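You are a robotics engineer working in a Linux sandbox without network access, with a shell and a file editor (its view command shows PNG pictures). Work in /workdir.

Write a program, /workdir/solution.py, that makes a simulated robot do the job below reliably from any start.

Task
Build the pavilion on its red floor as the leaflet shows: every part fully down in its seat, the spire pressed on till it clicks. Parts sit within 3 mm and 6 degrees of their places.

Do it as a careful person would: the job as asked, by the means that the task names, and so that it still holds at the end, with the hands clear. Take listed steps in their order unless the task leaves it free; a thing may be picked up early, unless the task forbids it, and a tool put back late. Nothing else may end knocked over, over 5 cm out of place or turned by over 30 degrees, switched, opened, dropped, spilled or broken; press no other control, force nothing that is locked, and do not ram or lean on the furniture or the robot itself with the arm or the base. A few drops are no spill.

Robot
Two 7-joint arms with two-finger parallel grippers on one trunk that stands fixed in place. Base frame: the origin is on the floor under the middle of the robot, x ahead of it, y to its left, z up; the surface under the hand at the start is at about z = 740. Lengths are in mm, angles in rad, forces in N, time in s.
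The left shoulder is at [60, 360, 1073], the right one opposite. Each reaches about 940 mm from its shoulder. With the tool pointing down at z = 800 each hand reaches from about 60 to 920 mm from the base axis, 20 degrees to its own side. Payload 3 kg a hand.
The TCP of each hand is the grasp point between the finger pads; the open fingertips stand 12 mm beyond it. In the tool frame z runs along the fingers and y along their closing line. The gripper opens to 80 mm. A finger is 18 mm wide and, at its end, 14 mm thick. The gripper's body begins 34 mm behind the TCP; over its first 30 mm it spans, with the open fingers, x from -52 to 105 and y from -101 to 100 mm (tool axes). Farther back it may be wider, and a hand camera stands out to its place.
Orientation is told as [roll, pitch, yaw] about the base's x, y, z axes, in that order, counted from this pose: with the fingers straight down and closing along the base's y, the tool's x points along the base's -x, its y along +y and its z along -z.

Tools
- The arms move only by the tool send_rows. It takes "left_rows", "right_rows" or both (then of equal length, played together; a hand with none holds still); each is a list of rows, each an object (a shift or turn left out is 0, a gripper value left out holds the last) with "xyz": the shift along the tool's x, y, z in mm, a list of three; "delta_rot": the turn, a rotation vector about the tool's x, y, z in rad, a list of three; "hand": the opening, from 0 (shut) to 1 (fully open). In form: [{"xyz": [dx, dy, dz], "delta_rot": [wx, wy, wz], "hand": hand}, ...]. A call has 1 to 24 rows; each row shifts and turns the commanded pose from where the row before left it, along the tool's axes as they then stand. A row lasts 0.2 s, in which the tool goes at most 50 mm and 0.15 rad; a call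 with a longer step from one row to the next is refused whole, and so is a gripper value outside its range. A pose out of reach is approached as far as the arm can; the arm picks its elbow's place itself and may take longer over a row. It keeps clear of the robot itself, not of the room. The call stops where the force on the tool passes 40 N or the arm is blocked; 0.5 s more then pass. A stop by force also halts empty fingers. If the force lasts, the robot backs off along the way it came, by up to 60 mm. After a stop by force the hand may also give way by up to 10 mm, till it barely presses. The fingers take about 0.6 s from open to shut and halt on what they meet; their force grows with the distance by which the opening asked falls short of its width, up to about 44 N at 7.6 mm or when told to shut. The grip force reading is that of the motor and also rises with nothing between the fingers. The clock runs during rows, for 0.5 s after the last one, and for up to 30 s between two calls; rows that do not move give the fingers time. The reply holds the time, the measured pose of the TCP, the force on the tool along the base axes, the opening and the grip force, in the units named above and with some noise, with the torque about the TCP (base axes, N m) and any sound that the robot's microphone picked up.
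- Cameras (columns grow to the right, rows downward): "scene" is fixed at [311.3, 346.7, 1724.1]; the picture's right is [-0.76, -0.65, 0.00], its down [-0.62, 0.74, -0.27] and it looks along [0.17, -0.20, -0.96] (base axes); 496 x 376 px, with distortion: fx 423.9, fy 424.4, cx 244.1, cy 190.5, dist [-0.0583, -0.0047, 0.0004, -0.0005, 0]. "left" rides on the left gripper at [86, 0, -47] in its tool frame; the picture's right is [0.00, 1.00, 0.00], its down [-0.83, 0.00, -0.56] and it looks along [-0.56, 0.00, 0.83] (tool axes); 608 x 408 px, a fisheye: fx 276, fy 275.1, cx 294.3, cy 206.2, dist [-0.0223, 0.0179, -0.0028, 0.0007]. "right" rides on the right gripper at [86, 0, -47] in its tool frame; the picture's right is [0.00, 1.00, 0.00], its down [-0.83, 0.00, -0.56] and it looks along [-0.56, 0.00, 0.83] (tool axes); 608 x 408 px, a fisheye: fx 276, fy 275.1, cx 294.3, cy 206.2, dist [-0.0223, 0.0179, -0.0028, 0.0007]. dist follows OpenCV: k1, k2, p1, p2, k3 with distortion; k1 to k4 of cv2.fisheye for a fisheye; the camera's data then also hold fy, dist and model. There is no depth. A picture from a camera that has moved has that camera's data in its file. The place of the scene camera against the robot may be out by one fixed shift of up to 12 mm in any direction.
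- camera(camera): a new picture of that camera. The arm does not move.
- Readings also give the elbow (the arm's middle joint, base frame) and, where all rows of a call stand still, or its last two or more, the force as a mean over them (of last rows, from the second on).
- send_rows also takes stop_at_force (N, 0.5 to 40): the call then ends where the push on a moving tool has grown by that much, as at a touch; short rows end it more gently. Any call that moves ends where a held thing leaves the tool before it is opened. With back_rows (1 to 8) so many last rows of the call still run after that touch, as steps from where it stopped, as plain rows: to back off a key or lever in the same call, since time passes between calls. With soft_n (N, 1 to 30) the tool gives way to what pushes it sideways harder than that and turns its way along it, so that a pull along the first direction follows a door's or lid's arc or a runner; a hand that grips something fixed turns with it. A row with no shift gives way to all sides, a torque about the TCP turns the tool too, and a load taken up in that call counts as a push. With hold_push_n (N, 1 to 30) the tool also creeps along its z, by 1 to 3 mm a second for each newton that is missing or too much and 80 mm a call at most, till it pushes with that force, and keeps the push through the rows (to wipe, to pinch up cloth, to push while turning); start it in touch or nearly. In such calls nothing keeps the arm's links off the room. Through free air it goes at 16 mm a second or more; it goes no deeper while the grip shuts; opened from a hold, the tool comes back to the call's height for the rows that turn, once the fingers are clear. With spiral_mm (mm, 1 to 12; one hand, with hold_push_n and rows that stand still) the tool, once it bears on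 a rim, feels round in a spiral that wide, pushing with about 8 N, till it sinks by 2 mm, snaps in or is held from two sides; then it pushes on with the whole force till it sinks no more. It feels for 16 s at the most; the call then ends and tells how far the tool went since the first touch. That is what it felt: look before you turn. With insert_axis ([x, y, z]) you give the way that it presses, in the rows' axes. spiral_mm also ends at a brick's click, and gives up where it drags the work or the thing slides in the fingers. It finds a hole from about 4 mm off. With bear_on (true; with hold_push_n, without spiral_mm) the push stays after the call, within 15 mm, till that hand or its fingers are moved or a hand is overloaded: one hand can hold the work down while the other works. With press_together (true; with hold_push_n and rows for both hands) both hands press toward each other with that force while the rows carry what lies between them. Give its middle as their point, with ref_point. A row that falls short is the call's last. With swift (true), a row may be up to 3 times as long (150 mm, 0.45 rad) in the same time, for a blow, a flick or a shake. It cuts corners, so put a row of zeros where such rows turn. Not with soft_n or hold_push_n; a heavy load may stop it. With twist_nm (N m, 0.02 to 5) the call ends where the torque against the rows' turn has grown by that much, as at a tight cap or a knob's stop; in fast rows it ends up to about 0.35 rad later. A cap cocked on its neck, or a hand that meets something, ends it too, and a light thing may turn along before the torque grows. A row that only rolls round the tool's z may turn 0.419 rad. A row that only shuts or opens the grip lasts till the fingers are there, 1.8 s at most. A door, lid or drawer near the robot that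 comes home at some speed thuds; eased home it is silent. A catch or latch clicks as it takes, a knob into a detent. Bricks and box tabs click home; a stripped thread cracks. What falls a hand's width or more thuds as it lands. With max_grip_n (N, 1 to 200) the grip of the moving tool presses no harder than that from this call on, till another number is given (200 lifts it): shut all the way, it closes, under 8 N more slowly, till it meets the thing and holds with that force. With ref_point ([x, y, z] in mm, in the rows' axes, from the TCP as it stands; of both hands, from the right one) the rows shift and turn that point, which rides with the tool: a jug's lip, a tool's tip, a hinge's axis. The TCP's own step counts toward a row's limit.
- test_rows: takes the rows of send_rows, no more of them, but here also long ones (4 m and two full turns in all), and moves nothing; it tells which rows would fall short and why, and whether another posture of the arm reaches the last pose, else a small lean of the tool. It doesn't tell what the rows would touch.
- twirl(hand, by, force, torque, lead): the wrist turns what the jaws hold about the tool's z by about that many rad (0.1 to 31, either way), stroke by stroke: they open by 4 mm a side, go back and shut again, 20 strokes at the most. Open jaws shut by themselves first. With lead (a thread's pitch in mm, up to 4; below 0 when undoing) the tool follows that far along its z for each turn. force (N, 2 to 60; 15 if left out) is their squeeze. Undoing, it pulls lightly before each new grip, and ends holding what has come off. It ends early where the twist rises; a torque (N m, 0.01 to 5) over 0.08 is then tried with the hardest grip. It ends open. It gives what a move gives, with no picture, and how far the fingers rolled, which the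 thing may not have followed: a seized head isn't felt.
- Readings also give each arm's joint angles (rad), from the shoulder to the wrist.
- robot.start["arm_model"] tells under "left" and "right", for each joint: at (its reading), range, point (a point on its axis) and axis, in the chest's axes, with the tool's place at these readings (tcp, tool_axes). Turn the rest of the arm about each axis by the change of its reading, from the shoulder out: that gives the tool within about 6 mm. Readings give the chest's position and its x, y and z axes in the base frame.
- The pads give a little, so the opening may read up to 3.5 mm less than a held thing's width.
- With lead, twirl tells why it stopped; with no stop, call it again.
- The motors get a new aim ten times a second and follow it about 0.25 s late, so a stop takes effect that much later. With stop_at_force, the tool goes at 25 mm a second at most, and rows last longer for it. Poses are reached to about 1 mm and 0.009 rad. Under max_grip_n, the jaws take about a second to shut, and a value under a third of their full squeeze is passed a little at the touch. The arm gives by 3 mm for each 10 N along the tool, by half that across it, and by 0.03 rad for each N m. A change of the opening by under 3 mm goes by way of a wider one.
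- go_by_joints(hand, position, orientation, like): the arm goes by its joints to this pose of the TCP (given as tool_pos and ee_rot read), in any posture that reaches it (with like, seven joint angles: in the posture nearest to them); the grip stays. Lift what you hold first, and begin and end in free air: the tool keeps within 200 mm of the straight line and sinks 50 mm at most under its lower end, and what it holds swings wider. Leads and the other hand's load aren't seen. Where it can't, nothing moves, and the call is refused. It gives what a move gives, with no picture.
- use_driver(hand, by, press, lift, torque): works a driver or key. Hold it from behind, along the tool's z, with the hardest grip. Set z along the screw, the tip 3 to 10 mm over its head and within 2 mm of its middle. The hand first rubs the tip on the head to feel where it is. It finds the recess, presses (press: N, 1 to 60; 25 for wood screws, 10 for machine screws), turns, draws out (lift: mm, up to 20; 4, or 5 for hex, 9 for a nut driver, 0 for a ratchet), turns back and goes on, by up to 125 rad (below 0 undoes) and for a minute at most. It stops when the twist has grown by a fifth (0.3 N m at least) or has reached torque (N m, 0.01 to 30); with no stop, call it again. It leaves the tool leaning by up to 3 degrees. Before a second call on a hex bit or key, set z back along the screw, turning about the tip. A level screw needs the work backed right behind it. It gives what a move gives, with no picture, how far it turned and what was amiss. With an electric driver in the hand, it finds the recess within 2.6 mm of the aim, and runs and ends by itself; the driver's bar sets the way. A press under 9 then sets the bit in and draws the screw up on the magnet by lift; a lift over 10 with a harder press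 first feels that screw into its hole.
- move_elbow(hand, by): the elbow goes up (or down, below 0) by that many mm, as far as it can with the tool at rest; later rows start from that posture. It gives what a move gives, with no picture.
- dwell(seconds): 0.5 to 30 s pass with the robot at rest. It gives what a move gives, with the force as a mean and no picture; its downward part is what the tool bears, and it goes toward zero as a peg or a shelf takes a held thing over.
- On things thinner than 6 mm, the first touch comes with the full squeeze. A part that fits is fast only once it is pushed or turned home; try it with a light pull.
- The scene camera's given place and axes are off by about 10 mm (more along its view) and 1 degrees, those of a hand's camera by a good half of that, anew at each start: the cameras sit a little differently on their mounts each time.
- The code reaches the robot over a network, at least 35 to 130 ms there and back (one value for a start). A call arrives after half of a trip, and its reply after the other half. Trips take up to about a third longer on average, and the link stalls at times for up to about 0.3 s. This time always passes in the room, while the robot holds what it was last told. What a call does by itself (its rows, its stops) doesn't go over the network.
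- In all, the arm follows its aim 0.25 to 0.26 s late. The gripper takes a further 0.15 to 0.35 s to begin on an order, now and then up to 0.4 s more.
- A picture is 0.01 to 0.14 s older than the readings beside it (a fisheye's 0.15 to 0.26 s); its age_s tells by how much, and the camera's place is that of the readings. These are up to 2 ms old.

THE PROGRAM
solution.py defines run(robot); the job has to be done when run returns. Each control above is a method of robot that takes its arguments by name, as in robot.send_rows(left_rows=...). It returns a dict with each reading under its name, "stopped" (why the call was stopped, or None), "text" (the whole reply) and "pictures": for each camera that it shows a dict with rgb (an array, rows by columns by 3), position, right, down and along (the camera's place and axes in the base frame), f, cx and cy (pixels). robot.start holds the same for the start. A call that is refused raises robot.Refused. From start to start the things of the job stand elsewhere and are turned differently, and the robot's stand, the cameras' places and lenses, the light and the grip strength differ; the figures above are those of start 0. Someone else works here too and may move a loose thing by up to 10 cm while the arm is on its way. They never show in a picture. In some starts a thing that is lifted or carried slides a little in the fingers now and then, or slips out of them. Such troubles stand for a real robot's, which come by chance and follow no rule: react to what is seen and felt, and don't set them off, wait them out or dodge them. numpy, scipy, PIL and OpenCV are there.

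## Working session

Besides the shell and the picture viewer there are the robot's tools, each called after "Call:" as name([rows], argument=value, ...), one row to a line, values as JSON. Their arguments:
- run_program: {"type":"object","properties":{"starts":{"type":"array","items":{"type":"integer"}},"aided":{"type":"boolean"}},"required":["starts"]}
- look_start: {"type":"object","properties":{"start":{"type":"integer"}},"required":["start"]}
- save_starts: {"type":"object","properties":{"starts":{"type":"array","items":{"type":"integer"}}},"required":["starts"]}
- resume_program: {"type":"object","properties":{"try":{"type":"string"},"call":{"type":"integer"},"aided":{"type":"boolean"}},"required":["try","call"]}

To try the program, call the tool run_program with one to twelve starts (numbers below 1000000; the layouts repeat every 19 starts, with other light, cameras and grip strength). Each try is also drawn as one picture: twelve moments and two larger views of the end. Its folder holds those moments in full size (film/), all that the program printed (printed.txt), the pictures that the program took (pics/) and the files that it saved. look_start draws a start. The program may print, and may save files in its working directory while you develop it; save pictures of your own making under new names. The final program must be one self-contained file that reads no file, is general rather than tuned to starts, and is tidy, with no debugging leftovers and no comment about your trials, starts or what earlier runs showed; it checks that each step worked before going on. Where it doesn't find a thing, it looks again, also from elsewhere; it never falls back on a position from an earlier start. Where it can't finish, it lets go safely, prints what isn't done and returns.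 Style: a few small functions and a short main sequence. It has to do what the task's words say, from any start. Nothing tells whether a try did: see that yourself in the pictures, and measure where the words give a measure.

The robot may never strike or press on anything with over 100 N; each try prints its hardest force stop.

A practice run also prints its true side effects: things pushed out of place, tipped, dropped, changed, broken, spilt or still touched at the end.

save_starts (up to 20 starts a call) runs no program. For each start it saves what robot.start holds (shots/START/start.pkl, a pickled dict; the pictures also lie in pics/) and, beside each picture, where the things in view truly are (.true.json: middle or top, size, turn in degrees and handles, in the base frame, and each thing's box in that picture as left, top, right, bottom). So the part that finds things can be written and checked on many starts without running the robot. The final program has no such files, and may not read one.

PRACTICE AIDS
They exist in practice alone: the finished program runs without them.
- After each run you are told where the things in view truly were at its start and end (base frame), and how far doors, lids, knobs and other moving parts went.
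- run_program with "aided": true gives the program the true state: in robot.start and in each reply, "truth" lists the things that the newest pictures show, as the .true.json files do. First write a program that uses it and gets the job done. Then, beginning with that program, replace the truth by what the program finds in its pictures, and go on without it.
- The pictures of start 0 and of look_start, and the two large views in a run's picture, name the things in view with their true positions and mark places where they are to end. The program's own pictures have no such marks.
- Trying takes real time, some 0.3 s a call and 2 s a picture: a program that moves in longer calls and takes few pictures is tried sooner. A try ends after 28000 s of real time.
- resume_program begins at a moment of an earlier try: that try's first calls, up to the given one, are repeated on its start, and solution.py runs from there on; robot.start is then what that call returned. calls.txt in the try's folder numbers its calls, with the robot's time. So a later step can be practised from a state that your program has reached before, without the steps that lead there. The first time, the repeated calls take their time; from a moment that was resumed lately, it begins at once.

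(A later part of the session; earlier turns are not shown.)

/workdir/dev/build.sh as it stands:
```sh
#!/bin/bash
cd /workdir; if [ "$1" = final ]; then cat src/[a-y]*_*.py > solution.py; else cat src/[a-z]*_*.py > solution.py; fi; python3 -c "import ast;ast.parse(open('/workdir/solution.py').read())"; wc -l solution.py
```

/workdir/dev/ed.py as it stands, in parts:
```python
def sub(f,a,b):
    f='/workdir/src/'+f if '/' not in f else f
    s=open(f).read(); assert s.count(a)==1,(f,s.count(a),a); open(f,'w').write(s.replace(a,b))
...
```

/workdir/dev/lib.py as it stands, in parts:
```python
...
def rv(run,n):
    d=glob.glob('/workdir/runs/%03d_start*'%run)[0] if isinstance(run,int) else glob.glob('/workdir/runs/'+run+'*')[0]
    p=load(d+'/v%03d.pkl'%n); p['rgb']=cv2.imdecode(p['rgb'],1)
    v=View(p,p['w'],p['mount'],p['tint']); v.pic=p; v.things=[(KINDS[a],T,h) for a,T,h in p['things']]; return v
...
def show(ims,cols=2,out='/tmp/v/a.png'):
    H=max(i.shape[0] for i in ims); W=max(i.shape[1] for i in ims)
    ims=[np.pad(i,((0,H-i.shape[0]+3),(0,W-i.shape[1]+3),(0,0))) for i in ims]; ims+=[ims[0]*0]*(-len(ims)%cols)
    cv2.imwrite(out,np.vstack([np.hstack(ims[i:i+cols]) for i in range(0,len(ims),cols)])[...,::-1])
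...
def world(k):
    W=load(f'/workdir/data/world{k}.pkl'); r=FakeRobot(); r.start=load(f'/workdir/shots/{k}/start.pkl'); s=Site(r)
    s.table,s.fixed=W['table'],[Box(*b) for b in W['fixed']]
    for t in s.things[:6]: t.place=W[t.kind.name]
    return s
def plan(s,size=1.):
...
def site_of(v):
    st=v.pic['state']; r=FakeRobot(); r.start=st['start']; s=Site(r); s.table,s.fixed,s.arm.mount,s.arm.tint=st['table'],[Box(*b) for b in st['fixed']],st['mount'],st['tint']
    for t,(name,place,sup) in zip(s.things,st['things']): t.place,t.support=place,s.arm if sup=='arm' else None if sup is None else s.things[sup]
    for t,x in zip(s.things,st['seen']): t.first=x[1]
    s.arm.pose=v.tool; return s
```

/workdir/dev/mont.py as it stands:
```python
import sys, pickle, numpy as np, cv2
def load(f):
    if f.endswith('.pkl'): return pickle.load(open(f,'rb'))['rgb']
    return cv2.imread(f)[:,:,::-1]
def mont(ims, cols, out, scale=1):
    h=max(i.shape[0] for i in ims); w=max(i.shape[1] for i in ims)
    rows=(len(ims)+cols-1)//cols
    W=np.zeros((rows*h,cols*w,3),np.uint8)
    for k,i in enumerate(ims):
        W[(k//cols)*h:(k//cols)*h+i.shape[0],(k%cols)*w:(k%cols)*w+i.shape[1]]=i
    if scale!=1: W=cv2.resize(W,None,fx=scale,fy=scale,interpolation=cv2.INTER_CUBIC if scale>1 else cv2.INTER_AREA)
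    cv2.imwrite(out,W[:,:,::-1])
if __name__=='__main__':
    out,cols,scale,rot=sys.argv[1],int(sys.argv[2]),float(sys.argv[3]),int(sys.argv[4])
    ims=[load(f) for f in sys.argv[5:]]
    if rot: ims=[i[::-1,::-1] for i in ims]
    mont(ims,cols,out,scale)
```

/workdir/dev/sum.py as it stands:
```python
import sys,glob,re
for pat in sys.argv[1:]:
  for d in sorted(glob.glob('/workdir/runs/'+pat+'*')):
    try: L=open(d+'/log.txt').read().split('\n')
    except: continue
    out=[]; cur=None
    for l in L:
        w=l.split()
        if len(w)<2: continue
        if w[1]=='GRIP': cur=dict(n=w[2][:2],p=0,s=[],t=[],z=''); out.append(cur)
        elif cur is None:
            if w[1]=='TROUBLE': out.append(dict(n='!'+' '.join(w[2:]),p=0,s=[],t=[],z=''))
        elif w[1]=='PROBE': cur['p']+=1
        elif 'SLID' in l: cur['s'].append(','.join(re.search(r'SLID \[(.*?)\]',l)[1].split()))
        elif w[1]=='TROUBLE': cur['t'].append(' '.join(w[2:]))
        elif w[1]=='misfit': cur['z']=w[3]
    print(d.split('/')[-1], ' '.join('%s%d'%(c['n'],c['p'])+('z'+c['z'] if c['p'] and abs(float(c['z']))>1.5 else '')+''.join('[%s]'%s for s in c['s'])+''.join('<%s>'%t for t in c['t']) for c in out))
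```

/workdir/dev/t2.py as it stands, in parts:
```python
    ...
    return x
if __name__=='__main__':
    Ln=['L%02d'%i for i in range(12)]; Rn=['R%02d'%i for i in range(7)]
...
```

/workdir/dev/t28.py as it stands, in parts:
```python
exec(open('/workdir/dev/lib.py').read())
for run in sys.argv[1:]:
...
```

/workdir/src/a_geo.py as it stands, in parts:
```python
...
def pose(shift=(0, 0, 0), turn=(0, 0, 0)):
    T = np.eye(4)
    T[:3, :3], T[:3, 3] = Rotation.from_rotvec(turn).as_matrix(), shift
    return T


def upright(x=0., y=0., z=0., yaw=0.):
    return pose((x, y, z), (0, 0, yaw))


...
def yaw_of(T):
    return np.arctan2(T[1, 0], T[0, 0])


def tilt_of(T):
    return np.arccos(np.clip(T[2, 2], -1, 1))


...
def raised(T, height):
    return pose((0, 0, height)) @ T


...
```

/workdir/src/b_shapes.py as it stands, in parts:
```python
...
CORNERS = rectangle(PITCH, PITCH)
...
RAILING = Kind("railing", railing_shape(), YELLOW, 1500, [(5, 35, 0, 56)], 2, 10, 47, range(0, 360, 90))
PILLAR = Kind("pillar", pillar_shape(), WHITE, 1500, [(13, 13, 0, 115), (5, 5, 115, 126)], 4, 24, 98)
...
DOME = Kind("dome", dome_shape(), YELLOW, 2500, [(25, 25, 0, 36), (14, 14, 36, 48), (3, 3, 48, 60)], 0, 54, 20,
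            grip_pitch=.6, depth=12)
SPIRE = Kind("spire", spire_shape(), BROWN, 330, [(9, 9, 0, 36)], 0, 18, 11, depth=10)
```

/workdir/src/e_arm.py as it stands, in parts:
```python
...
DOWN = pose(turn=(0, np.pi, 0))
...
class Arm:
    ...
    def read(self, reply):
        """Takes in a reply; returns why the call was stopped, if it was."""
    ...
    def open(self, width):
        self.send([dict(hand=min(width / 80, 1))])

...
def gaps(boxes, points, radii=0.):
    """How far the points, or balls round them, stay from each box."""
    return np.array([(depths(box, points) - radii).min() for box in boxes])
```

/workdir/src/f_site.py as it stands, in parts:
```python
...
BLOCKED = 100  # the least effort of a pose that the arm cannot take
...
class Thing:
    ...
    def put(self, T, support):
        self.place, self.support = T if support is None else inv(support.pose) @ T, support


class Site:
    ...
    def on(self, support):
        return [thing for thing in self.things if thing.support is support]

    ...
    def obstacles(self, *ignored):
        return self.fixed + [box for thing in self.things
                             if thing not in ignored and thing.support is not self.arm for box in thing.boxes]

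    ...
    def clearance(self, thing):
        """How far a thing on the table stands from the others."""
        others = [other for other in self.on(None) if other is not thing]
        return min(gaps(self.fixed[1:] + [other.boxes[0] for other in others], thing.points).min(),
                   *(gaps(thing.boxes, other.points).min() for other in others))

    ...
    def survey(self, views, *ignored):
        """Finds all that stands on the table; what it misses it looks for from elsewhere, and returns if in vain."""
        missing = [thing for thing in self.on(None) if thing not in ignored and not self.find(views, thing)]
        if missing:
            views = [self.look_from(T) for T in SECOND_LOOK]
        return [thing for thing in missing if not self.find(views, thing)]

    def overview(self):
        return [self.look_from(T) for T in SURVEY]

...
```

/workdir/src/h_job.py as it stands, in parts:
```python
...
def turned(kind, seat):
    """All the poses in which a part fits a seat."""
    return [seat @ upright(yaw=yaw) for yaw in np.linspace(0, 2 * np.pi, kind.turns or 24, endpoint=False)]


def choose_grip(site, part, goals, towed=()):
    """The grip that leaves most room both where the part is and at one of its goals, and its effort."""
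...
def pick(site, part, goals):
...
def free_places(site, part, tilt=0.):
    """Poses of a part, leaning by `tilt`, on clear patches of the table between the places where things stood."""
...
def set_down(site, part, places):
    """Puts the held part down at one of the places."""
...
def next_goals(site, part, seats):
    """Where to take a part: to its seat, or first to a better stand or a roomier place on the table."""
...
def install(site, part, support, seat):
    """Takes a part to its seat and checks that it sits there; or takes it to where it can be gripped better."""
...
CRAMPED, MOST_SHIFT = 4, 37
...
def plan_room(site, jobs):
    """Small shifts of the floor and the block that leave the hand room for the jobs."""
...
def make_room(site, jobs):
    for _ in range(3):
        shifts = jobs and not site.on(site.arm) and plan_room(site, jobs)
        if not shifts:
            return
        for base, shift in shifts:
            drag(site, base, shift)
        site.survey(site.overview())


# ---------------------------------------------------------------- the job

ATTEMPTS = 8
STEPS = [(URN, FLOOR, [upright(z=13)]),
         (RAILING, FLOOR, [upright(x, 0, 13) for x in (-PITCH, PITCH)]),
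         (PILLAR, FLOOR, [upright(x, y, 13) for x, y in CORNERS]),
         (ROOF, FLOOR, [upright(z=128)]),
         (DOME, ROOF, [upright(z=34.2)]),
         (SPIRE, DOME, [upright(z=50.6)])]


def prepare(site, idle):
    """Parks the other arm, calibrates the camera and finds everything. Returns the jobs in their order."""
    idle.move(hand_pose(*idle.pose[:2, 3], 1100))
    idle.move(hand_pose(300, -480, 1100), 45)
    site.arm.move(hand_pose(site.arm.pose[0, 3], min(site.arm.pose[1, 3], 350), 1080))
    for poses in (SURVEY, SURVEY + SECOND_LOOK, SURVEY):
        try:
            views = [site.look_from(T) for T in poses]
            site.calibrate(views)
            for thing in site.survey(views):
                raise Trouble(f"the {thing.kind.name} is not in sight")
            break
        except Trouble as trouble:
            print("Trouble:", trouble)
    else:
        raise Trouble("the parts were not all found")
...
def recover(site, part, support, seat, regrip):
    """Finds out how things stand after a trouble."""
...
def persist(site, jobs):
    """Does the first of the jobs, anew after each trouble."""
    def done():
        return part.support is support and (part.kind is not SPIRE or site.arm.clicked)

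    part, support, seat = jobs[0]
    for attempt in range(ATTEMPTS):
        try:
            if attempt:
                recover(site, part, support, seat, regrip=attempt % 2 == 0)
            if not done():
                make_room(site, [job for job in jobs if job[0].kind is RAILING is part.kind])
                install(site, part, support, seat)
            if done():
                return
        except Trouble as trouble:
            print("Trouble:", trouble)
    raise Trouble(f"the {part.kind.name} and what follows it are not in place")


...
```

View /tmp/v/a.png

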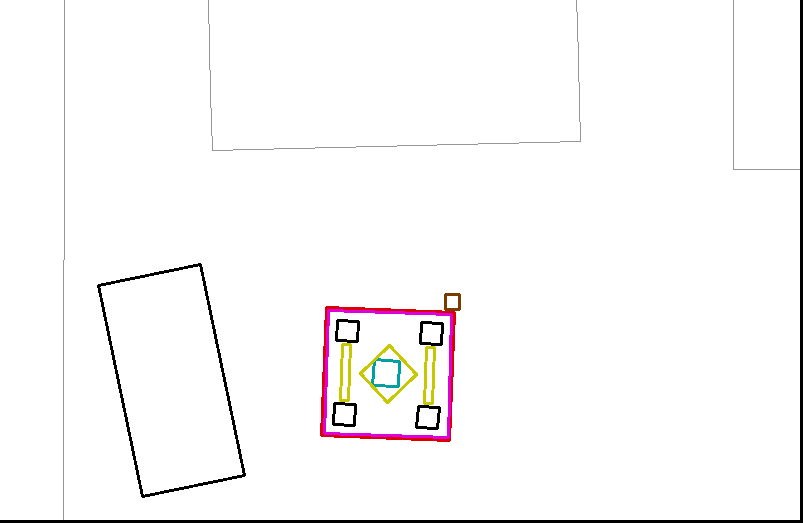

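```bash
cd /workdir && cat > /tmp/e.py <<'E'
exec(open('/workdir/dev/ed.py').read())
sub('h_job.py','''        site.survey(site.overview())


# ---------------------------------------------------------------- the job
''','''        site.survey(site.overview())


def effort_later(site, jobs, T):
    """How cramped the grip for the last of the jobs will be, with its part at T and the others done."""
    now = [(part, part.place, part.support) for part, _, _ in jobs]
    for part, support, seat in jobs[:-1]:
        part.place, part.support = seat, support
    part, support, seat = jobs[-1]
    part.place = T
    _, effort = choose_grip(site, part, turned(part.kind, support.pose @ seat))
    for part, place, support in now:
        part.place, part.support = place, support
    return effort


def hemmed_in(site, jobs):
    """A later job whose part the pillars and the roof would hem in, with better places for that part."""
    for count, job in enumerate(jobs, 1):
        part = job[0]
        if part.kind in (DOME, SPIRE) and len(part.tried) < 3 and effort_later(site, jobs[:count], part.pose) > CRAMPED:
            places = [T for T in free_places(site, part)[::4] if effort_later(site, jobs[:count], T) < CRAMPED]
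            if places and choose_grip(site, part, places)[1] < BLOCKED:
                return job, places
    return None


# ---------------------------------------------------------------- the job
''')
sub('h_job.py','''    part, support, seat = jobs[0]
    for attempt in range(ATTEMPTS):
        try:
            if attempt:
                recover(site, part, support, seat, regrip=attempt % 2 == 0)
            if not done():
                make_room(site, [job for job in jobs if job[0].kind is RAILING is part.kind])
                install(site, part, support, seat)
''','''    part, support, seat = current = jobs[0]
    for attempt in range(ATTEMPTS):
        try:
            if attempt:
                recover(site, *current, regrip=attempt % 2 == 0 or current is not jobs[0])
            current, places = part.kind is PILLAR and not site.on(site.arm) and hemmed_in(site, jobs) or (jobs[0], None)
            if places:
                pick(site, current[0], places)
                set_down(site, current[0], places)
            elif not done():
                make_room(site, [job for job in jobs if job[0].kind is RAILING is part.kind])
                install(site, part, support, seat)
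''')
E
cat dev/ed.py; python3 /tmp/e.py
cat > dev/t20.py <<'E'
exec(open('/workdir/dev/lib.py').read())
def jobs_of(site):
    by = sorted(site.things, key=lambda t: t.first[1, 3])
    return [(p, s, q) for k, sk, seats in STEPS for s in by if s.kind is sk for p, q in zip((t for t in by if t.kind is k), seats)]
for k in sys.argv[1:]:
    s=world(int(k)) if k.isdigit() else site_of(rv(k.split(':')[0],int(k.split(':')[1]))); out=[]; t0=time.time()
    for t in s.things:
        if t.first is None: t.first=t.pose
    J=jobs_of(s)
    for j,(p,sup,q) in enumerate(J):
        kind=p.kind
        if p.support is sup: continue
        if kind is RAILING:
            for b,sh in plan_room(s,[x for x in J[j:] if x[0].kind is RAILING]):
                b.place=pose(sh)@b.place; out.append('DRAG %s %s c%.0f'%(b.kind.name,sh[:2].round(),s.clearance(b)))
        if kind is PILLAR:
            t1=time.time(); h=hemmed_in(s,J[j:])
            if h:
                P=h[0][0]; g,e=choose_grip(s,P,h[1]); G=min(h[1],key=lambda T:s.effort(T@g.hand,g.width+8,s.obstacles(P)))
                out.append('ASIDE %s e%.1f %s->%s n%d %.0fs'%(P.kind.name,e,P.pose[:2,3].round(),G[:2,3].round(),len(h[1]),time.time()-t1)); P.place=G
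        g,e=choose_grip(s,p,turned(kind,sup.pose@q)); out.append('%s %s%.1f'%(kind.name[:2],'**'*int(e>50),e)+('@%.1f'%-np.arcsin((g.hand@DOWN)[2,0]))*int(abs(g.hand[2,0])>.01)+'W'*int(g.width>60))
        p.place,p.support=q,sup
    print(k,' '.join(out),'%.0fs'%(time.time()-t0),flush=True)
E
cat > dev/t27.py <<'E'
exec(open('/workdir/dev/lib.py').read())
def hp(T): return np.degrees(Rotation.from_matrix((T@DOWN)[:3,:3]).as_euler('xyz'))[::-1].round()
def chained(s,p,sup,q):
    out=[]; t0=time.time()
    for _ in range(4):
        seats=turned(p.kind,sup.pose@q); goals=next_goals(s,p,seats); g,e=choose_grip(s,p,goals)
        if e>=BLOCKED: out.append('BLOCKED'); break
        G=min(goals,key=lambda T:s.effort(T@g.hand,min(g.width+8,80),s.obstacles(p)))
        out.append('%s e%.1f%s h%.0f pick%s put%s'%('SEAT' if goals is seats else 'table%s t%.0f'%(G[:2,3].round(),np.degrees(tilt_of(G))),e,'' if g.firm else ' LOOSE',g.hand[2,3],hp(p.pose@g.hand),hp(G@g.hand)))
        if goals is seats: break
        p.put(G if tilt_of(G)>.7 else upright(*G[:2,3],s.table,yaw_of(G)),None)
    return ' -> '.join(out)+' %.0fs'%(time.time()-t0)
if __name__=='__main__':
  if sys.argv[1]=='real':
    s=site_of(rv('024_start25',124)); T=s.things
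    T[5].put(pose((599.5,6.7,749.6),np.radians((-105.2,-63.1,-76.7))),None); print(chained(s,T[5],T[4],upright(z=50.6)))
  else:
    rng=np.random.default_rng(int(sys.argv[1]))
    for k in rng.permutation(19)[:int(sys.argv[2])]:
      for name,tilt in (('urn',87),('railing',90),('pillar',90),('dome',122),('spire',108)):
        s=world(k)
        for t in s.things: t.first=t.pose
        for kind,sk,seats in STEPS:
            sup=next(t for t in s.things if t.kind is sk); parts=sorted((t for t in s.things if t.kind is kind),key=lambda t:t.pose[1,3])
            if kind.name==name:
                j=rng.integers(len(parts))
                for p,q in list(zip(parts,seats))[:j]: p.place,p.support=q,sup
                p,q=parts[j],seats[j]; break
            for p,q in zip(parts,seats): p.place,p.support=q,sup
        a,b=p.pose[:2,3],(sup.pose@q)[:2,3]
        for _ in range(500):
            xy=a+(b-a)*rng.random()+rng.normal(0,45,2); L=upright(*xy,0,rng.uniform(0,6.28))@pose(turn=(0,np.radians(tilt),0))
            p.put(L,None); p.put(raised(L,s.table-p.bottom),None)
            if gaps(s.obstacles(p)[1:],p.points).min()>2: break
        print(k,name,p.pose[:2,3].round(),'gap %.0f'%gaps(s.obstacles(p)[1:],p.points).min(),chained(s,p,sup,q),flush=True)
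E
grep -n "SEEK\|GRIP\|TROUBLE" runs/029_start78*/log.txt | tail -22; grep -n "GRIP" runs/029_start84*/log.txt | head -12
(timeout 500 python3 dev/t20.py 8 7 12 3 > /tmp/t20a.txt 2>&1 & timeout 500 python3 dev/t27.py 1 3 > /tmp/t20b.txt 2>&1; wait); cat /tmp/t20a.txt /tmp/t20b.txt
```

```text
def sub(f,a,b):
    f='/workdir/src/'+f if '/' not in f else f
    s=open(f).read(); assert s.count(a)==1,(f,s.count(a),a); open(f,'w').write(s.replace(a,b))
def between(f,a,b,new):
    f='/workdir/src/'+f; s=open(f).read(); i=s.index(a); j=s.index(b,i); open(f,'w').write(s[:i]+new+s[j:])
142: 358 SEEK pillar [458.4 276.  753.1] tilt 91
143: 358 GRIP pillar 165.0 at [458.4 276.  753.1] tilt 91 h [-5.8 -0.  97.9] yaw,pitch [-158.1  -22.     0.5]
144: 358 TROUBLE the hand has no room for the pillar
162: 448 SEEK pillar [458.4 275.9 753.4] tilt 91
163: 448 GRIP pillar 165.0 at [458.4 275.9 753.4] tilt 91 h [-5.8 -0.1 97.9] yaw,pitch [-158.2  -22.     0.8]
164: 448 TROUBLE the hand has no room for the pillar
182: 544 SEEK pillar [458.4 275.9 753.1] tilt 91
183: 544 GRIP pillar 164.6 at [458.4 275.9 753.1] tilt 91 h [-5.8 -0.1 97.9] yaw,pitch [-158.2  -22.     0.8]
184: 544 TROUBLE the hand has no room for the pillar
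202: 638 SEEK pillar [458.4 276.  753.4] tilt 91
203: 638 GRIP pillar 158.0 at [458.4 276.  753.4] tilt 91 h [-5.8 -0.2 97.9] yaw,pitch [-158.5  -22.     1.7]
204: 638 TROUBLE the hand has no room for the pillar
222: 730 SEEK pillar [458.4 276.  753.2] tilt 91
223: 730 GRIP pillar 164.3 at [458.4 276.  753.2] tilt 91 h [-5.8 -0.1 97.9] yaw,pitch [-158.2  -22.     0.9]
224: 730 TROUBLE the hand has no room for the pillar
242: 821 SEEK pillar [458.4 276.  753.4] tilt 91
243: 821 GRIP pillar 164.6 at [458.4 276.  753.4] tilt 91 h [-5.8 -0.  97.9] yaw,pitch [-158.1  -22.     0.5]
244: 821 TROUBLE the hand has no room for the pillar
262: 912 SEEK pillar [458.4 276.  753.4] tilt 91
263: 912 GRIP pillar 162.9 at [458.4 276.  753.4] tilt 91 h [-5.8 -0.1 97.9] yaw,pitch [-158.2  -22.     0.8]
264: 912 TROUBLE the hand has no room for the pillar
265: 912 TROUBLE the pillar and what follows it are not in place
20:  82 GRIP urn 0.7 at [408.5 325.7 740. ] tilt 0 h [-0.  0. 47.] yaw,pitch [-62.   11.5   0. ]
43: 129 GRIP railing 1.2 at [446.7 429.9 748. ] tilt 0 h [-0. -0. 47.] yaw,pitch [ 8.3 11.5  0. ]
65: 220 GRIP railing 2.0 at [447.7 413.2 748. ] tilt 0 h [ 0.  0. 47.] yaw,pitch [11.5 11.5  0. ]
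91: 279 GRIP railing 2.6 at [433.5 484.  748. ] tilt 0 h [ 0.  0. 47.] yaw,pitch [11.4 11.5  0. ]
124: 374 GRIP urn 0.1 at [549.7 227.6 753. ] tilt 0 h [ 0.  0. 47.] yaw,pitch [87. -0.  0.]
144: 450 GRIP railing 7.9 at [589.1 366.1 745.6] tilt 89 h [-12.2  -0.1  47.3] yaw,pitch [-16.5  42.8  -0.3]
169: 497 GRIP pillar 0.1 at [531.4 430.2 748. ] tilt 0 h [ 0.  0. 98.] yaw,pitch [56.6 -0.   0. ]
195: 546 GRIP pillar 0.1 at [639.2 452.4 748. ] tilt 0 h [ 0. -0. 98.] yaw,pitch [56.6 -0.   0. ]
219: 589 GRIP pillar 0.0 at [516.9 500.7 748. ] tilt 0 h [ 0.  0. 98.] yaw,pitch [71.6 -0.   0. ]
249: 641 GRIP pillar 0.1 at [624.6 522.9 748. ] tilt 0 h [-0.  0. 98.] yaw,pitch [71.6 -0.   0. ]
273: 696 GRIP roof 0.1 at [724.   -8.6 740. ] tilt 0 h [ 0.  0. 29.] yaw,pitch [-9.1 -0.  -0. ]
296: 740 GRIP dome 0.6 at [458.3  17.1 740. ] tilt 0 h [ 1.4 -1.4 22.8] yaw,pitch [-50.5  34.4  -0. ]
8 ur 0.7@0.2 DRAG block [ -0. -18.] c56 ra 2.2@0.2 ra 2.5@0.2 ASIDE spire e0.8 [623. 114.]->[591.   4.] n12 27s pi 0.1 pi 0.1 pi 0.0 pi 0.1 ro 0.1 do 0.6@0.6 sp 0.9 93s
7 ur 0.7@0.2 ra 2.2@0.2 ra 2.2@0.2 pi 0.1 pi 0.1 pi 0.0 pi 0.0 ro 0.1 do 0.6@0.6 sp 3.5@0.8 49s
12 ur 0.0 DRAG floor [ -7. -21.] c32 ra 2.5@0.2 ra 2.4@0.2 pi 0.1 pi 0.1 pi 0.0 pi 0.0 ro 0.1 do 0.6@0.6 sp 3.0@0.6 95s
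3 ur 0.0 ra 0.9 ra 0.9 pi 0.1 pi 0.1 pi 0.0 pi 0.1 ro 0.1 do 2.4@0.8 sp 1.1 11s
1 urn [547. 251.] gap 7 table[493. 275.] t87 e6.3 h47 pick[-35.  16.   0.] put[25. 16.  0.] -> SEAT e5.9 h47 pick[-155.   41.    0.] put[-142.  -46.    0.] 33s
1 railing [545. 318.] gap 5 table[445. 284.] t90 e12.3 h47 pick[-58.  10.   0.] put[-58.  10.   0.] -> table[460. 260.] t0 e6.1 h47 pick[122. -21.   0.] put[-148.   69.   -0.] -> SEAT e1.5 h47 pick[-58.  11.   0.] put[-52.  11.   0.] 17s
1 pillar [739. 512.] gap 4 table[471. 198.] t90 e17.1 LOOSE h57 pick[ 75. -11.  -0.] put[135. -11.  -0.] -> table[460. 260.] t0 e4.0 h98 pick[-81. -21.   0.] put[-171.   69.    0.] -> SEAT e0.0 h98 pick[ 9. -0.  0.] put[-52.  -0.   0.] 45s
1 dome [604.  51.] gap 35 BLOCKED 24s
1 spire [646. 105.] gap 4 BLOCKED 31s
10 urn [469.  75.] gap 38 table[424.  23.] t87 e5.4 h47 pick[-103.    5.    0.] put[-103.    5.    0.] -> table[433.  58.] t0 e4.0 h47 pick[-103.  -18.    0.] put[-163.   69.   -0.] -> SEAT e0.0 h47 pick[2. 0. 0.] put[93. -0.  0.] 41s
10 railing [647. 110.] gap 5 table[422.  84.] t90 e11.9 h47 pick[-67.  10.   0.] put[-67.  10.  -0.] -> table[433.  58.] t0 e7.2 h47 pick[113. -10.   0.] put[173.  80.   0.] -> SEAT e0.8 h47 pick[-97.  -0.   0.] put[18. -0.  0.] 14s
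10 pillar [729. 358.] gap 13 BLOCKED 19s
10 dome [410. 227.] gap 69 table[484.   6.] t122 e4.3 h19 pick[-42. -19. -13.] put[138. -19. -13.] -> table[511. -25.] t34 e3.9 h20 pick[142. -30.   0.] put[-68.  57.   0.] -> SEAT e0.6 h23 pick[-113.   34.    0.] put[-162.   34.    0.] 251s
10 spire [760.  98.] gap 10 BLOCKED 23s
```

```bash
cd /workdir && cat > /tmp/p.py <<'E'
exec(open('/workdir/dev/t27.py').read().split("if __name__")[0])
import glob
s=site_of(rv('029_start78',62)); T=s.things
p=[t for t in T if t.kind is PILLAR and t.toppled]; print([ (t.kind.name,t.pose[:3,3].round(), t.support and t.support.kind.name) for t in T])
p=p[0]
used=[t.place[:2,3].round() for t in s.on(s.floor) if t.kind is PILLAR]
q=upright(*CORNERS[len(used)],13)
im,poly=plan(s,1.); poly(p.points,(0,0,255),2); show([im],1)
print(chained(s,p,s.floor,q))
E
python3 /tmp/p.py
```

```text
[('floor', array([649., 233., 740.]), None), ('block', array([614., 472., 740.]), None), ('urn', array([648., 233., 753.]), 'floor'), ('roof', array([721.,  19., 740.]), None), ('dome', array([501.,   6., 740.]), None), ('spire', array([560.,  72., 740.]), None), ('railing', array([700., 239., 753.]), 'floor'), ('railing', array([596., 227., 753.]), 'floor'), ('pillar', array([633., 502., 748.]), 'block'), ('pillar', array([594., 441., 748.]), 'block'), ('pillar', array([726., 442., 748.]), 'block'), ('pillar', array([458., 276., 753.]), None)]
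table[461. 137.] t0 e5.4 h43 pick[-158.  -22.    0.] put[172.  69.   0.] -> SEAT e0.0 h98 pick[-23.   0.  -0.] put[81. -0.  0.] 15s
```

View /tmp/v/a.png

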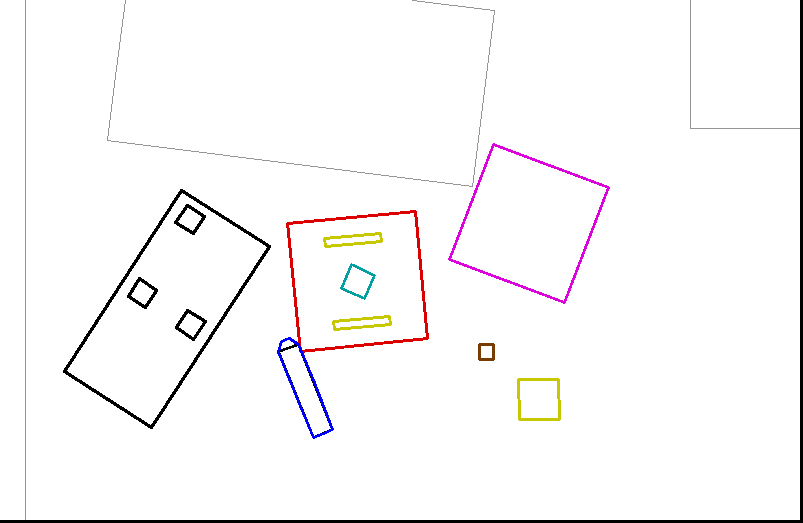

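```bash
cd /workdir && dev/build.sh && cp -r src dev/src_0345 && cat > /tmp/b.py <<'E'
exec(open('/workdir/dev/t27.py').read().split("if __name__")[0])
def setup(k,name,tilt,xy,yaw):
    s=world(k)
    for t in s.things: t.first=t.pose
    for kind,sk,seats in STEPS:
        sup=next(t for t in s.things if t.kind is sk); parts=sorted((t for t in s.things if t.kind is kind),key=lambda t:t.pose[1,3])
        if kind.name==name: p,q=parts[0],seats[0]; break
        for p,q in zip(parts,seats): p.place,p.support=q,sup
    return s,p,sup,q
E
(nohup python3 dev/t27.py 2 6 > /tmp/t27b.txt 2>&1 &)
```

```text
1565 solution.py
```

Call:
run_program(starts=[84,78,80])

```text
start 84: the program ran to its end; ended at 817 s after 392 calls; force stops 0; side effects: none; picture: runs/030_start84/film.png
truly, at the start (base frame, mm): pavilion floor middle [548.0, 227.0, 754.0], turned -93.0 degrees; foam pillar middle [520.0, 514.0, 811.0], turned -82.0 degrees; foam pillar middle [530.0, 443.0, 811.0], turned -82.0 degrees; foam pillar middle [629.0, 530.0, 811.0], turned -82.0 degrees; foam pillar middle [639.0, 458.0, 811.0], turned -82.0 degrees; foam railing middle [436.0, 502.0, 776.0], turned -82.0 degrees; foam railing middle [446.0, 430.0, 776.0], turned -82.0 degrees; flower urn middle [408.0, 326.0, 776.0], turned 114.0 degrees; pavilion roof middle [724.0, -8.0, 763.0], turned 171.0 degrees; onion dome middle [458.0, 17.0, 770.0], turned 115.0 degrees; spire middle [623.0, 114.0, 758.0], turned 58.0 degrees; drying block middle [525.0, 478.0, 751.0], turned -82.0 degrees; foam ladybird middle [507.0, -235.0, 749.0], turned -90.0 degrees; leaf pair middle [422.0, -250.0, 746.0], turned -96.0 degrees; large petal ring middle [652.0, -240.0, 745.0], turned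 -82.0 degrees
truly, at the end (base frame, mm): pavilion floor middle [549.0, 226.0, 754.0], turned -93.0 degrees; foam pillar middle [598.0, 171.0, 816.0], turned -3.0 degrees; foam pillar middle [500.0, 282.0, 816.0], turned -93.0 degrees; foam pillar middle [604.0, 275.0, 816.0], turned -3.0 degrees; foam pillar middle [494.0, 178.0, 816.0], turned -94.0 degrees; foam railing middle [551.0, 278.0, 781.0], turned -93.0 degrees; foam railing middle [546.0, 175.0, 781.0], turned -93.0 degrees; flower urn middle [549.0, 227.0, 789.0], turned 112.0 degrees; pavilion roof middle [548.0, 226.0, 891.0], turned 176.0 degrees; onion dome middle [548.0, 226.0, 932.0], turned 157.0 degrees; spire middle [548.0, 226.0, 970.0], turned 178.0 degrees; drying block middle [525.0, 463.0, 751.0], turned -78.0 degrees; clock stalk middle [505.0, -450.0, 787.0], turned -90.0 degrees; seed disc middle [507.0, -325.0, 746.0], turned -90.0 degrees; leaf pair middle [422.0, -250.0, 746.0], turned -96.0 degrees; leaflet middle [925.0, 188.0, 873.0], turned -89.0 degrees
The pavilion is built.
END 816.5 392

start 78: the program ran to its end; ended at 546 s after 315 calls; force stops 0; side effects: none; picture: runs/030_start78/film.png
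truly, at the start (base frame, mm): pavilion floor middle [650.0, 233.0, 754.0], turned -174.0 degrees; foam pillar middle [633.0, 502.0, 811.0], turned -123.0 degrees; foam pillar middle [594.0, 441.0, 811.0], turned -123.0 degrees; foam pillar middle [726.0, 442.0, 811.0], turned -123.0 degrees; foam pillar middle [686.0, 381.0, 811.0], turned -123.0 degrees; foam railing middle [562.0, 548.0, 776.0], turned -123.0 degrees; foam railing middle [523.0, 488.0, 776.0], turned -123.0 degrees; flower urn middle [461.0, 137.0, 776.0], turned 94.0 degrees; pavilion roof middle [721.0, 18.0, 763.0], turned -111.0 degrees; onion dome middle [501.0, 6.0, 770.0], turned -140.0 degrees; spire middle [560.0, 72.0, 758.0], turned 116.0 degrees; drying block middle [614.0, 472.0, 751.0], turned -123.0 degrees; foam ladybird middle [557.0, -185.0, 749.0], turned -90.0 degrees; large petal ring middle [702.0, -190.0, 745.0], turned -82.0 degrees; leaf pair middle [472.0, -200.0, 746.0], turned -96.0 degrees
truly, at the end (base frame, mm): pavilion floor middle [649.0, 233.0, 754.0], turned -174.0 degrees; foam pillar middle [707.0, 186.0, 816.0], turned -85.0 degrees; foam pillar middle [593.0, 279.0, 816.0], turned -86.0 degrees; foam pillar middle [603.0, 176.0, 816.0], turned -174.0 degrees; foam pillar middle [696.0, 289.0, 816.0], turned -175.0 degrees; foam railing middle [701.0, 238.0, 781.0], turned 5.0 degrees; foam railing middle [598.0, 227.0, 781.0], turned -175.0 degrees; flower urn middle [649.0, 233.0, 789.0], turned 69.0 degrees; pavilion roof middle [650.0, 233.0, 891.0], turned -85.0 degrees; onion dome middle [650.0, 233.0, 932.0], turned -89.0 degrees; spire middle [650.0, 233.0, 970.0], turned 120.0 degrees; leaflet middle [909.0, 356.0, 873.0], turned -96.0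 degrees; drying block middle [614.0, 471.0, 751.0], turned -123.0 degrees
The pavilion is built.
END 545.9 315

start 80: the program ran to its end; ended at 591 s after 333 calls; force stops 0; side effects: none; picture: runs/030_start80/film.png
truly, at the start (base frame, mm): pavilion floor middle [705.0, 204.0, 754.0], turned -80.0 degrees; foam pillar middle [696.0, 448.0, 811.0], turned -83.0 degrees; foam pillar middle [705.0, 377.0, 811.0], turned -83.0 degrees; foam pillar middle [806.0, 461.0, 811.0], turned -83.0 degrees; foam pillar middle [814.0, 390.0, 811.0], turned -83.0 degrees; foam railing middle [612.0, 438.0, 776.0], turned -83.0 degrees; foam railing middle [621.0, 366.0, 776.0], turned -83.0 degrees; flower urn middle [569.0, 141.0, 776.0], turned 104.0 degrees; pavilion roof middle [773.0, -32.0, 763.0], turned 49.0 degrees; onion dome middle [595.0, -197.0, 770.0], turned 177.0 degrees; spire middle [632.0, -17.0, 758.0], turned 140.0 degrees; leaf pair middle [522.0, -300.0, 746.0], turned -96.0 degrees; foam ladybird middle [607.0, -285.0, 749.0], turned -90.0 degrees; drying block middle [701.0, 412.0, 751.0], turned -83.0 degrees; seed disc middle [607.0, -375.0, 746.0], turned -90.0 degrees; large petal ring middle [752.0, -290.0, 745.0], turned -82.0 degrees
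truly, at the end (base frame, mm): pavilion floor middle [707.0, 193.0, 754.0], turned -80.0 degrees; foam pillar middle [767.0, 151.0, 816.0], turned 11.0 degrees; foam pillar middle [646.0, 235.0, 816.0], turned -81.0 degrees; foam pillar middle [748.0, 254.0, 816.0], turned 100.0 degrees; foam pillar middle [665.0, 133.0, 816.0], turned -79.0 degrees; foam railing middle [698.0, 244.0, 781.0], turned -80.0 degrees; foam railing middle [716.0, 142.0, 781.0], turned -80.0 degrees; flower urn middle [706.0, 193.0, 789.0], turned 100.0 degrees; pavilion roof middle [707.0, 193.0, 891.0], turned 11.0 degrees; onion dome middle [707.0, 192.0, 932.0], turned -126.0 degrees; spire middle [707.0, 192.0, 970.0], turned 136.0 degrees; drying block middle [701.0, 412.0, 751.0], turned -83.0 degrees; leaflet middle [1006.0, 77.0, 873.0], turned -90.0 degrees
The pavilion is built.
END 591.2 332
```

```bash
cd /workdir; python3 dev/sum.py 030; cat /tmp/t27b.txt; grep -n "GRIP\|SEEK\|SET DOWN\|ROOM\|TROUBLE" runs/030_start84/log.txt
```

```text
030_start78 ur1 ra1 ra1 pi1 pi1 pi1 pi1 ro1 do1 sp1
030_start80 ur1 ur0 ra1 ra1 pi1 pi1 pi1 pi1 ro1 do1 sp1
030_start84 ur1 ra0 ra1 ra1 sp0 pi1 pi1 pi1 pi1 ro1 do1 sp1
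6 urn [458. 256.] gap 66 table[427. 220.] t87 e16.0 LOOSE h32 pick[-75.  23.   0.] put[105.  23.  -0.] -> table[445. 313.] t0 e5.5 h47 pick[152.  -7.  -0.] put[-148.   80.   -0.] -> SEAT e0.7 h47 pick[-13.  11.   0.] put[-137.   11.    0.] 59s
6 railing [487. 335.] gap 15 table[445. 178.] t90 e8.3 h47 pick[ 1. 13.  0.] put[-119.   13.   -0.] -> table[445. 313.] t0 e7.4 h47 pick[-119.  -10.    0.] put[-149.   80.    0.] -> SEAT e1.5 h47 pick[-59.  11.   0.] put[178.  11.   0.] 33s
6 pillar [732. 173.] gap 4 table[397. 214.] t90 e17.5 LOOSE h57 pick[-45.  11.   0.] put[15. 11.  0.] -> table[459. 203.] t0 e9.8 h98 pick[-10.  21.   0.] put[-40. -69.  -0.] -> SEAT e0.0 h98 pick[-70.  -0.  -0.] put[-122.   -0.    0.] 77s
6 dome [498. 132.] gap 24 BLOCKED 28s
6 spire [574.  59.] gap 25 table[670.   3.] t108 e9.4 h8 pick[-163.   39.    0.] put[-103.   39.    0.] -> SEAT e8.2 h9 pick[77. -5.  0.] put[ -2.  77. 180.] 103s
17 urn [593. 166.] gap 12 table[512. 123.] t0 e5.0 h47 pick[68. -7.  0.] put[-82.  80.  -0.] -> SEAT e0.0 h47 pick[53. -0.  0.] put[52. -0.  0.] 12s
17 railing [520. 367.] gap 4 table[527. -10.] t90 e15.4 LOOSE h25 pick[-0. 11.  0.] put[-0. 11.  0.] -> table[523.  18.] t0 e6.1 h47 pick[-82. -21.   0.] put[-112.   69.   -0.] -> SEAT e0.8 h47 pick[-22.  -0.  -0.] put[-68.  -0.   0.] 18s
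17 pillar [735. 319.] gap 2 table[523.  18.] t0 e5.0 h70 pick[-174.  -10.    0.] put[-174.   80.    0.] -> SEAT e0.0 h98 pick[66. -0.  0.] put[172.  -0.   0.] 11s
17 dome [551. 180.] gap 30 BLOCKED 29s
17 spire [809. 186.] gap 27 BLOCKED 35s
7 urn [463. 269.] gap 17 SEAT e5.8 h47 pick[-165.   41.    0.] put[-161.  -46.    0.] 10s
7 railing [484. 336.] gap 31 table[409. 132.] t90 e15.9 LOOSE h25 pick[75. 11.  0.] put[15. 11.  0.] -> table[416. 257.] t0 e6.2 h47 pick[-83. -21.   0.] put[-143.   69.   -0.] -> SEAT e1.5 h47 pick[-53.  11.   0.] put[-71.  11.   0.] 35s
7 pillar [581. 350.] gap 13 table[467. 143.] t90 e9.1 h42 pick[-15.  13.   0.] put[-15.  13.   0.] -> table[416. 257.] t0 e5.2 h98 pick[165.  44.  -0.] put[-45. -46.  -0.] -> SEAT e0.0 h98 pick[15.  0.  0.] put[-11.  -0.  -0.] 39s
7 dome [566. 168.] gap 3 table[536.  69.] t122 e4.9 h19 pick[ 11. -19.  13.] put[131. -19.  13.] -> table[416. 146.] t34 e3.8 h20 pick[127. -30.   0.] put[-53.  57.   0.] -> SEAT e0.6 h23 pick[172.  34.   0.] put[-161.   34.    0.] 128s
7 spire [449. 267.] gap 87 table[400. 263.] t108 e15.4 LOOSE h13 pick[-0. 11. -0.] put[60. 11. -0.] -> SEAT e6.4 h8 pick[159. -16.  -0.] put[ 109.   88. -180.] 101s
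10 urn [418.  63.] gap 79 SEAT e5.9 h47 pick[-85.  41.   0.] put[-162.  -46.   -0.] 9s
10 railing [493. 177.] gap 18 table[421.  83.] t90 e16.2 LOOSE h25 pick[-105.   11.    0.] put[15. 11. -0.] -> table[433.  58.] t0 e7.2 h47 pick[115. -10.   0.] put[175.  80.  -0.] -> SEAT e0.8 h47 pick[-95.  -0.   0.] put[18. -0.  0.] 24s
10 pillar [659. 319.] gap 9 table[386. 100.] t90 e16.5 LOOSE h57 pick[ 0. 11.  0.] put[-0. 11. -0.] -> table[432. 160.] t0 e4.2 h43 pick[138. -21.   0.] put[-162.   69.   -0.] -> SEAT e0.0 h98 pick[78. -0.  0.] put[-102.   -0.    0.] 35s
10 dome [400. 202.] gap 69 BLOCKED 28s
10 spire [710.  56.] gap 34 table[630. -23.] t108 e15.8 LOOSE h13 pick[-15.  11.   0.] put[-15.  11.  -0.] -> SEAT e6.8 h8 pick[-129.  -16.    0.] put[ 108.   88. -180.] 69s
2 urn [469.  68.] gap 43 table[497. 140.] t87 e5.4 h47 pick[-56.   5.   0.] put[ 4.  5. -0.] -> SEAT e5.9 h47 pick[-176.   41.    0.] put[-174.  -46.    0.] 37s
2 railing [552. 350.] gap 7 BLOCKED 6s
2 pillar [538. 236.] gap 30 table[461. 137.] t0 e5.2 h98 pick[-173.   44.    0.] put[-53. -46.  -0.] -> SEAT e0.0 h98 pick[-8. -0. -0.] put[-39.  -0.   0.] 10s
20:  82 GRIP urn 0.7 at [408.5 325.5 740. ] tilt 0 h [ 0.  0. 47.] 36 True yaw,pitch [-61.   11.5  -0. ]
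43: 128 ROOM [('block', array([  2.9, -20.9,   0. ]))]
44: 128 GRIP railing 1.3 at [446.8 429.8 748. ] tilt 0 h [ 0.  0. 47.] 10 True yaw,pitch [ 8.2 11.5  0. ]
68: 225 ROOM []
69: 225 GRIP railing 2.1 at [449.  410.7 748. ] tilt 0 h [ 0.  0. 47.] 10 True yaw,pitch [11.3 11.5 -0. ]
95: 284 ROOM []
96: 284 GRIP railing 2.7 at [435.  481.5 748. ] tilt 0 h [ 0. -0. 47.] 10 True yaw,pitch [11.5 11.5 -0. ]
122: 325 GRIP spire 0.8 at [622.3 114.  740. ] tilt 0 h [ 0.   0.  15.5] 18 True yaw,pitch [-90.  -0.   0.]
135: 390 SET DOWN [590.7   4.1 740. ]
152: 448 SEEK spire [590.5   3.9 740. ] tilt 0
153: 448 GRIP pillar 0.1 at [532.6 427.8 748. ] tilt 0 h [ 0.  0. 98.] 24 True yaw,pitch [56.8 -0.   0. ]
178: 502 GRIP pillar 0.1 at [640.3 450.2 748. ] tilt 0 h [ 0.  0. 98.] 24 True yaw,pitch [-123.2   -0.     0. ]
203: 554 GRIP pillar 0.0 at [518.  498.3 748. ] tilt 0 h [ 0.  0. 98.] 24 True yaw,pitch [71.8 -0.   0. ]
228: 609 GRIP pillar 0.2 at [625.7 520.7 748. ] tilt 0 h [ 0.  0. 98.] 24 True yaw,pitch [71.8 -0.   0. ]
253: 671 GRIP roof 0.1 at [723.7  -8.7 740. ] tilt 0 h [ 0.  0. 29.] 52 True yaw,pitch [-9. -0. -0.]
275: 717 GRIP dome 0.6 at [458.3  17.4 740. ] tilt 0 h [-1.4 -1.4 22.8] 54 True yaw,pitch [-135.4   34.4   -0. ]
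301: 765 GRIP spire 0.9 at [590.5   3.9 740. ] tilt 0 h [ 0.   0.  15.5] 18 True yaw,pitch [72.4 -0.   0. ]
```

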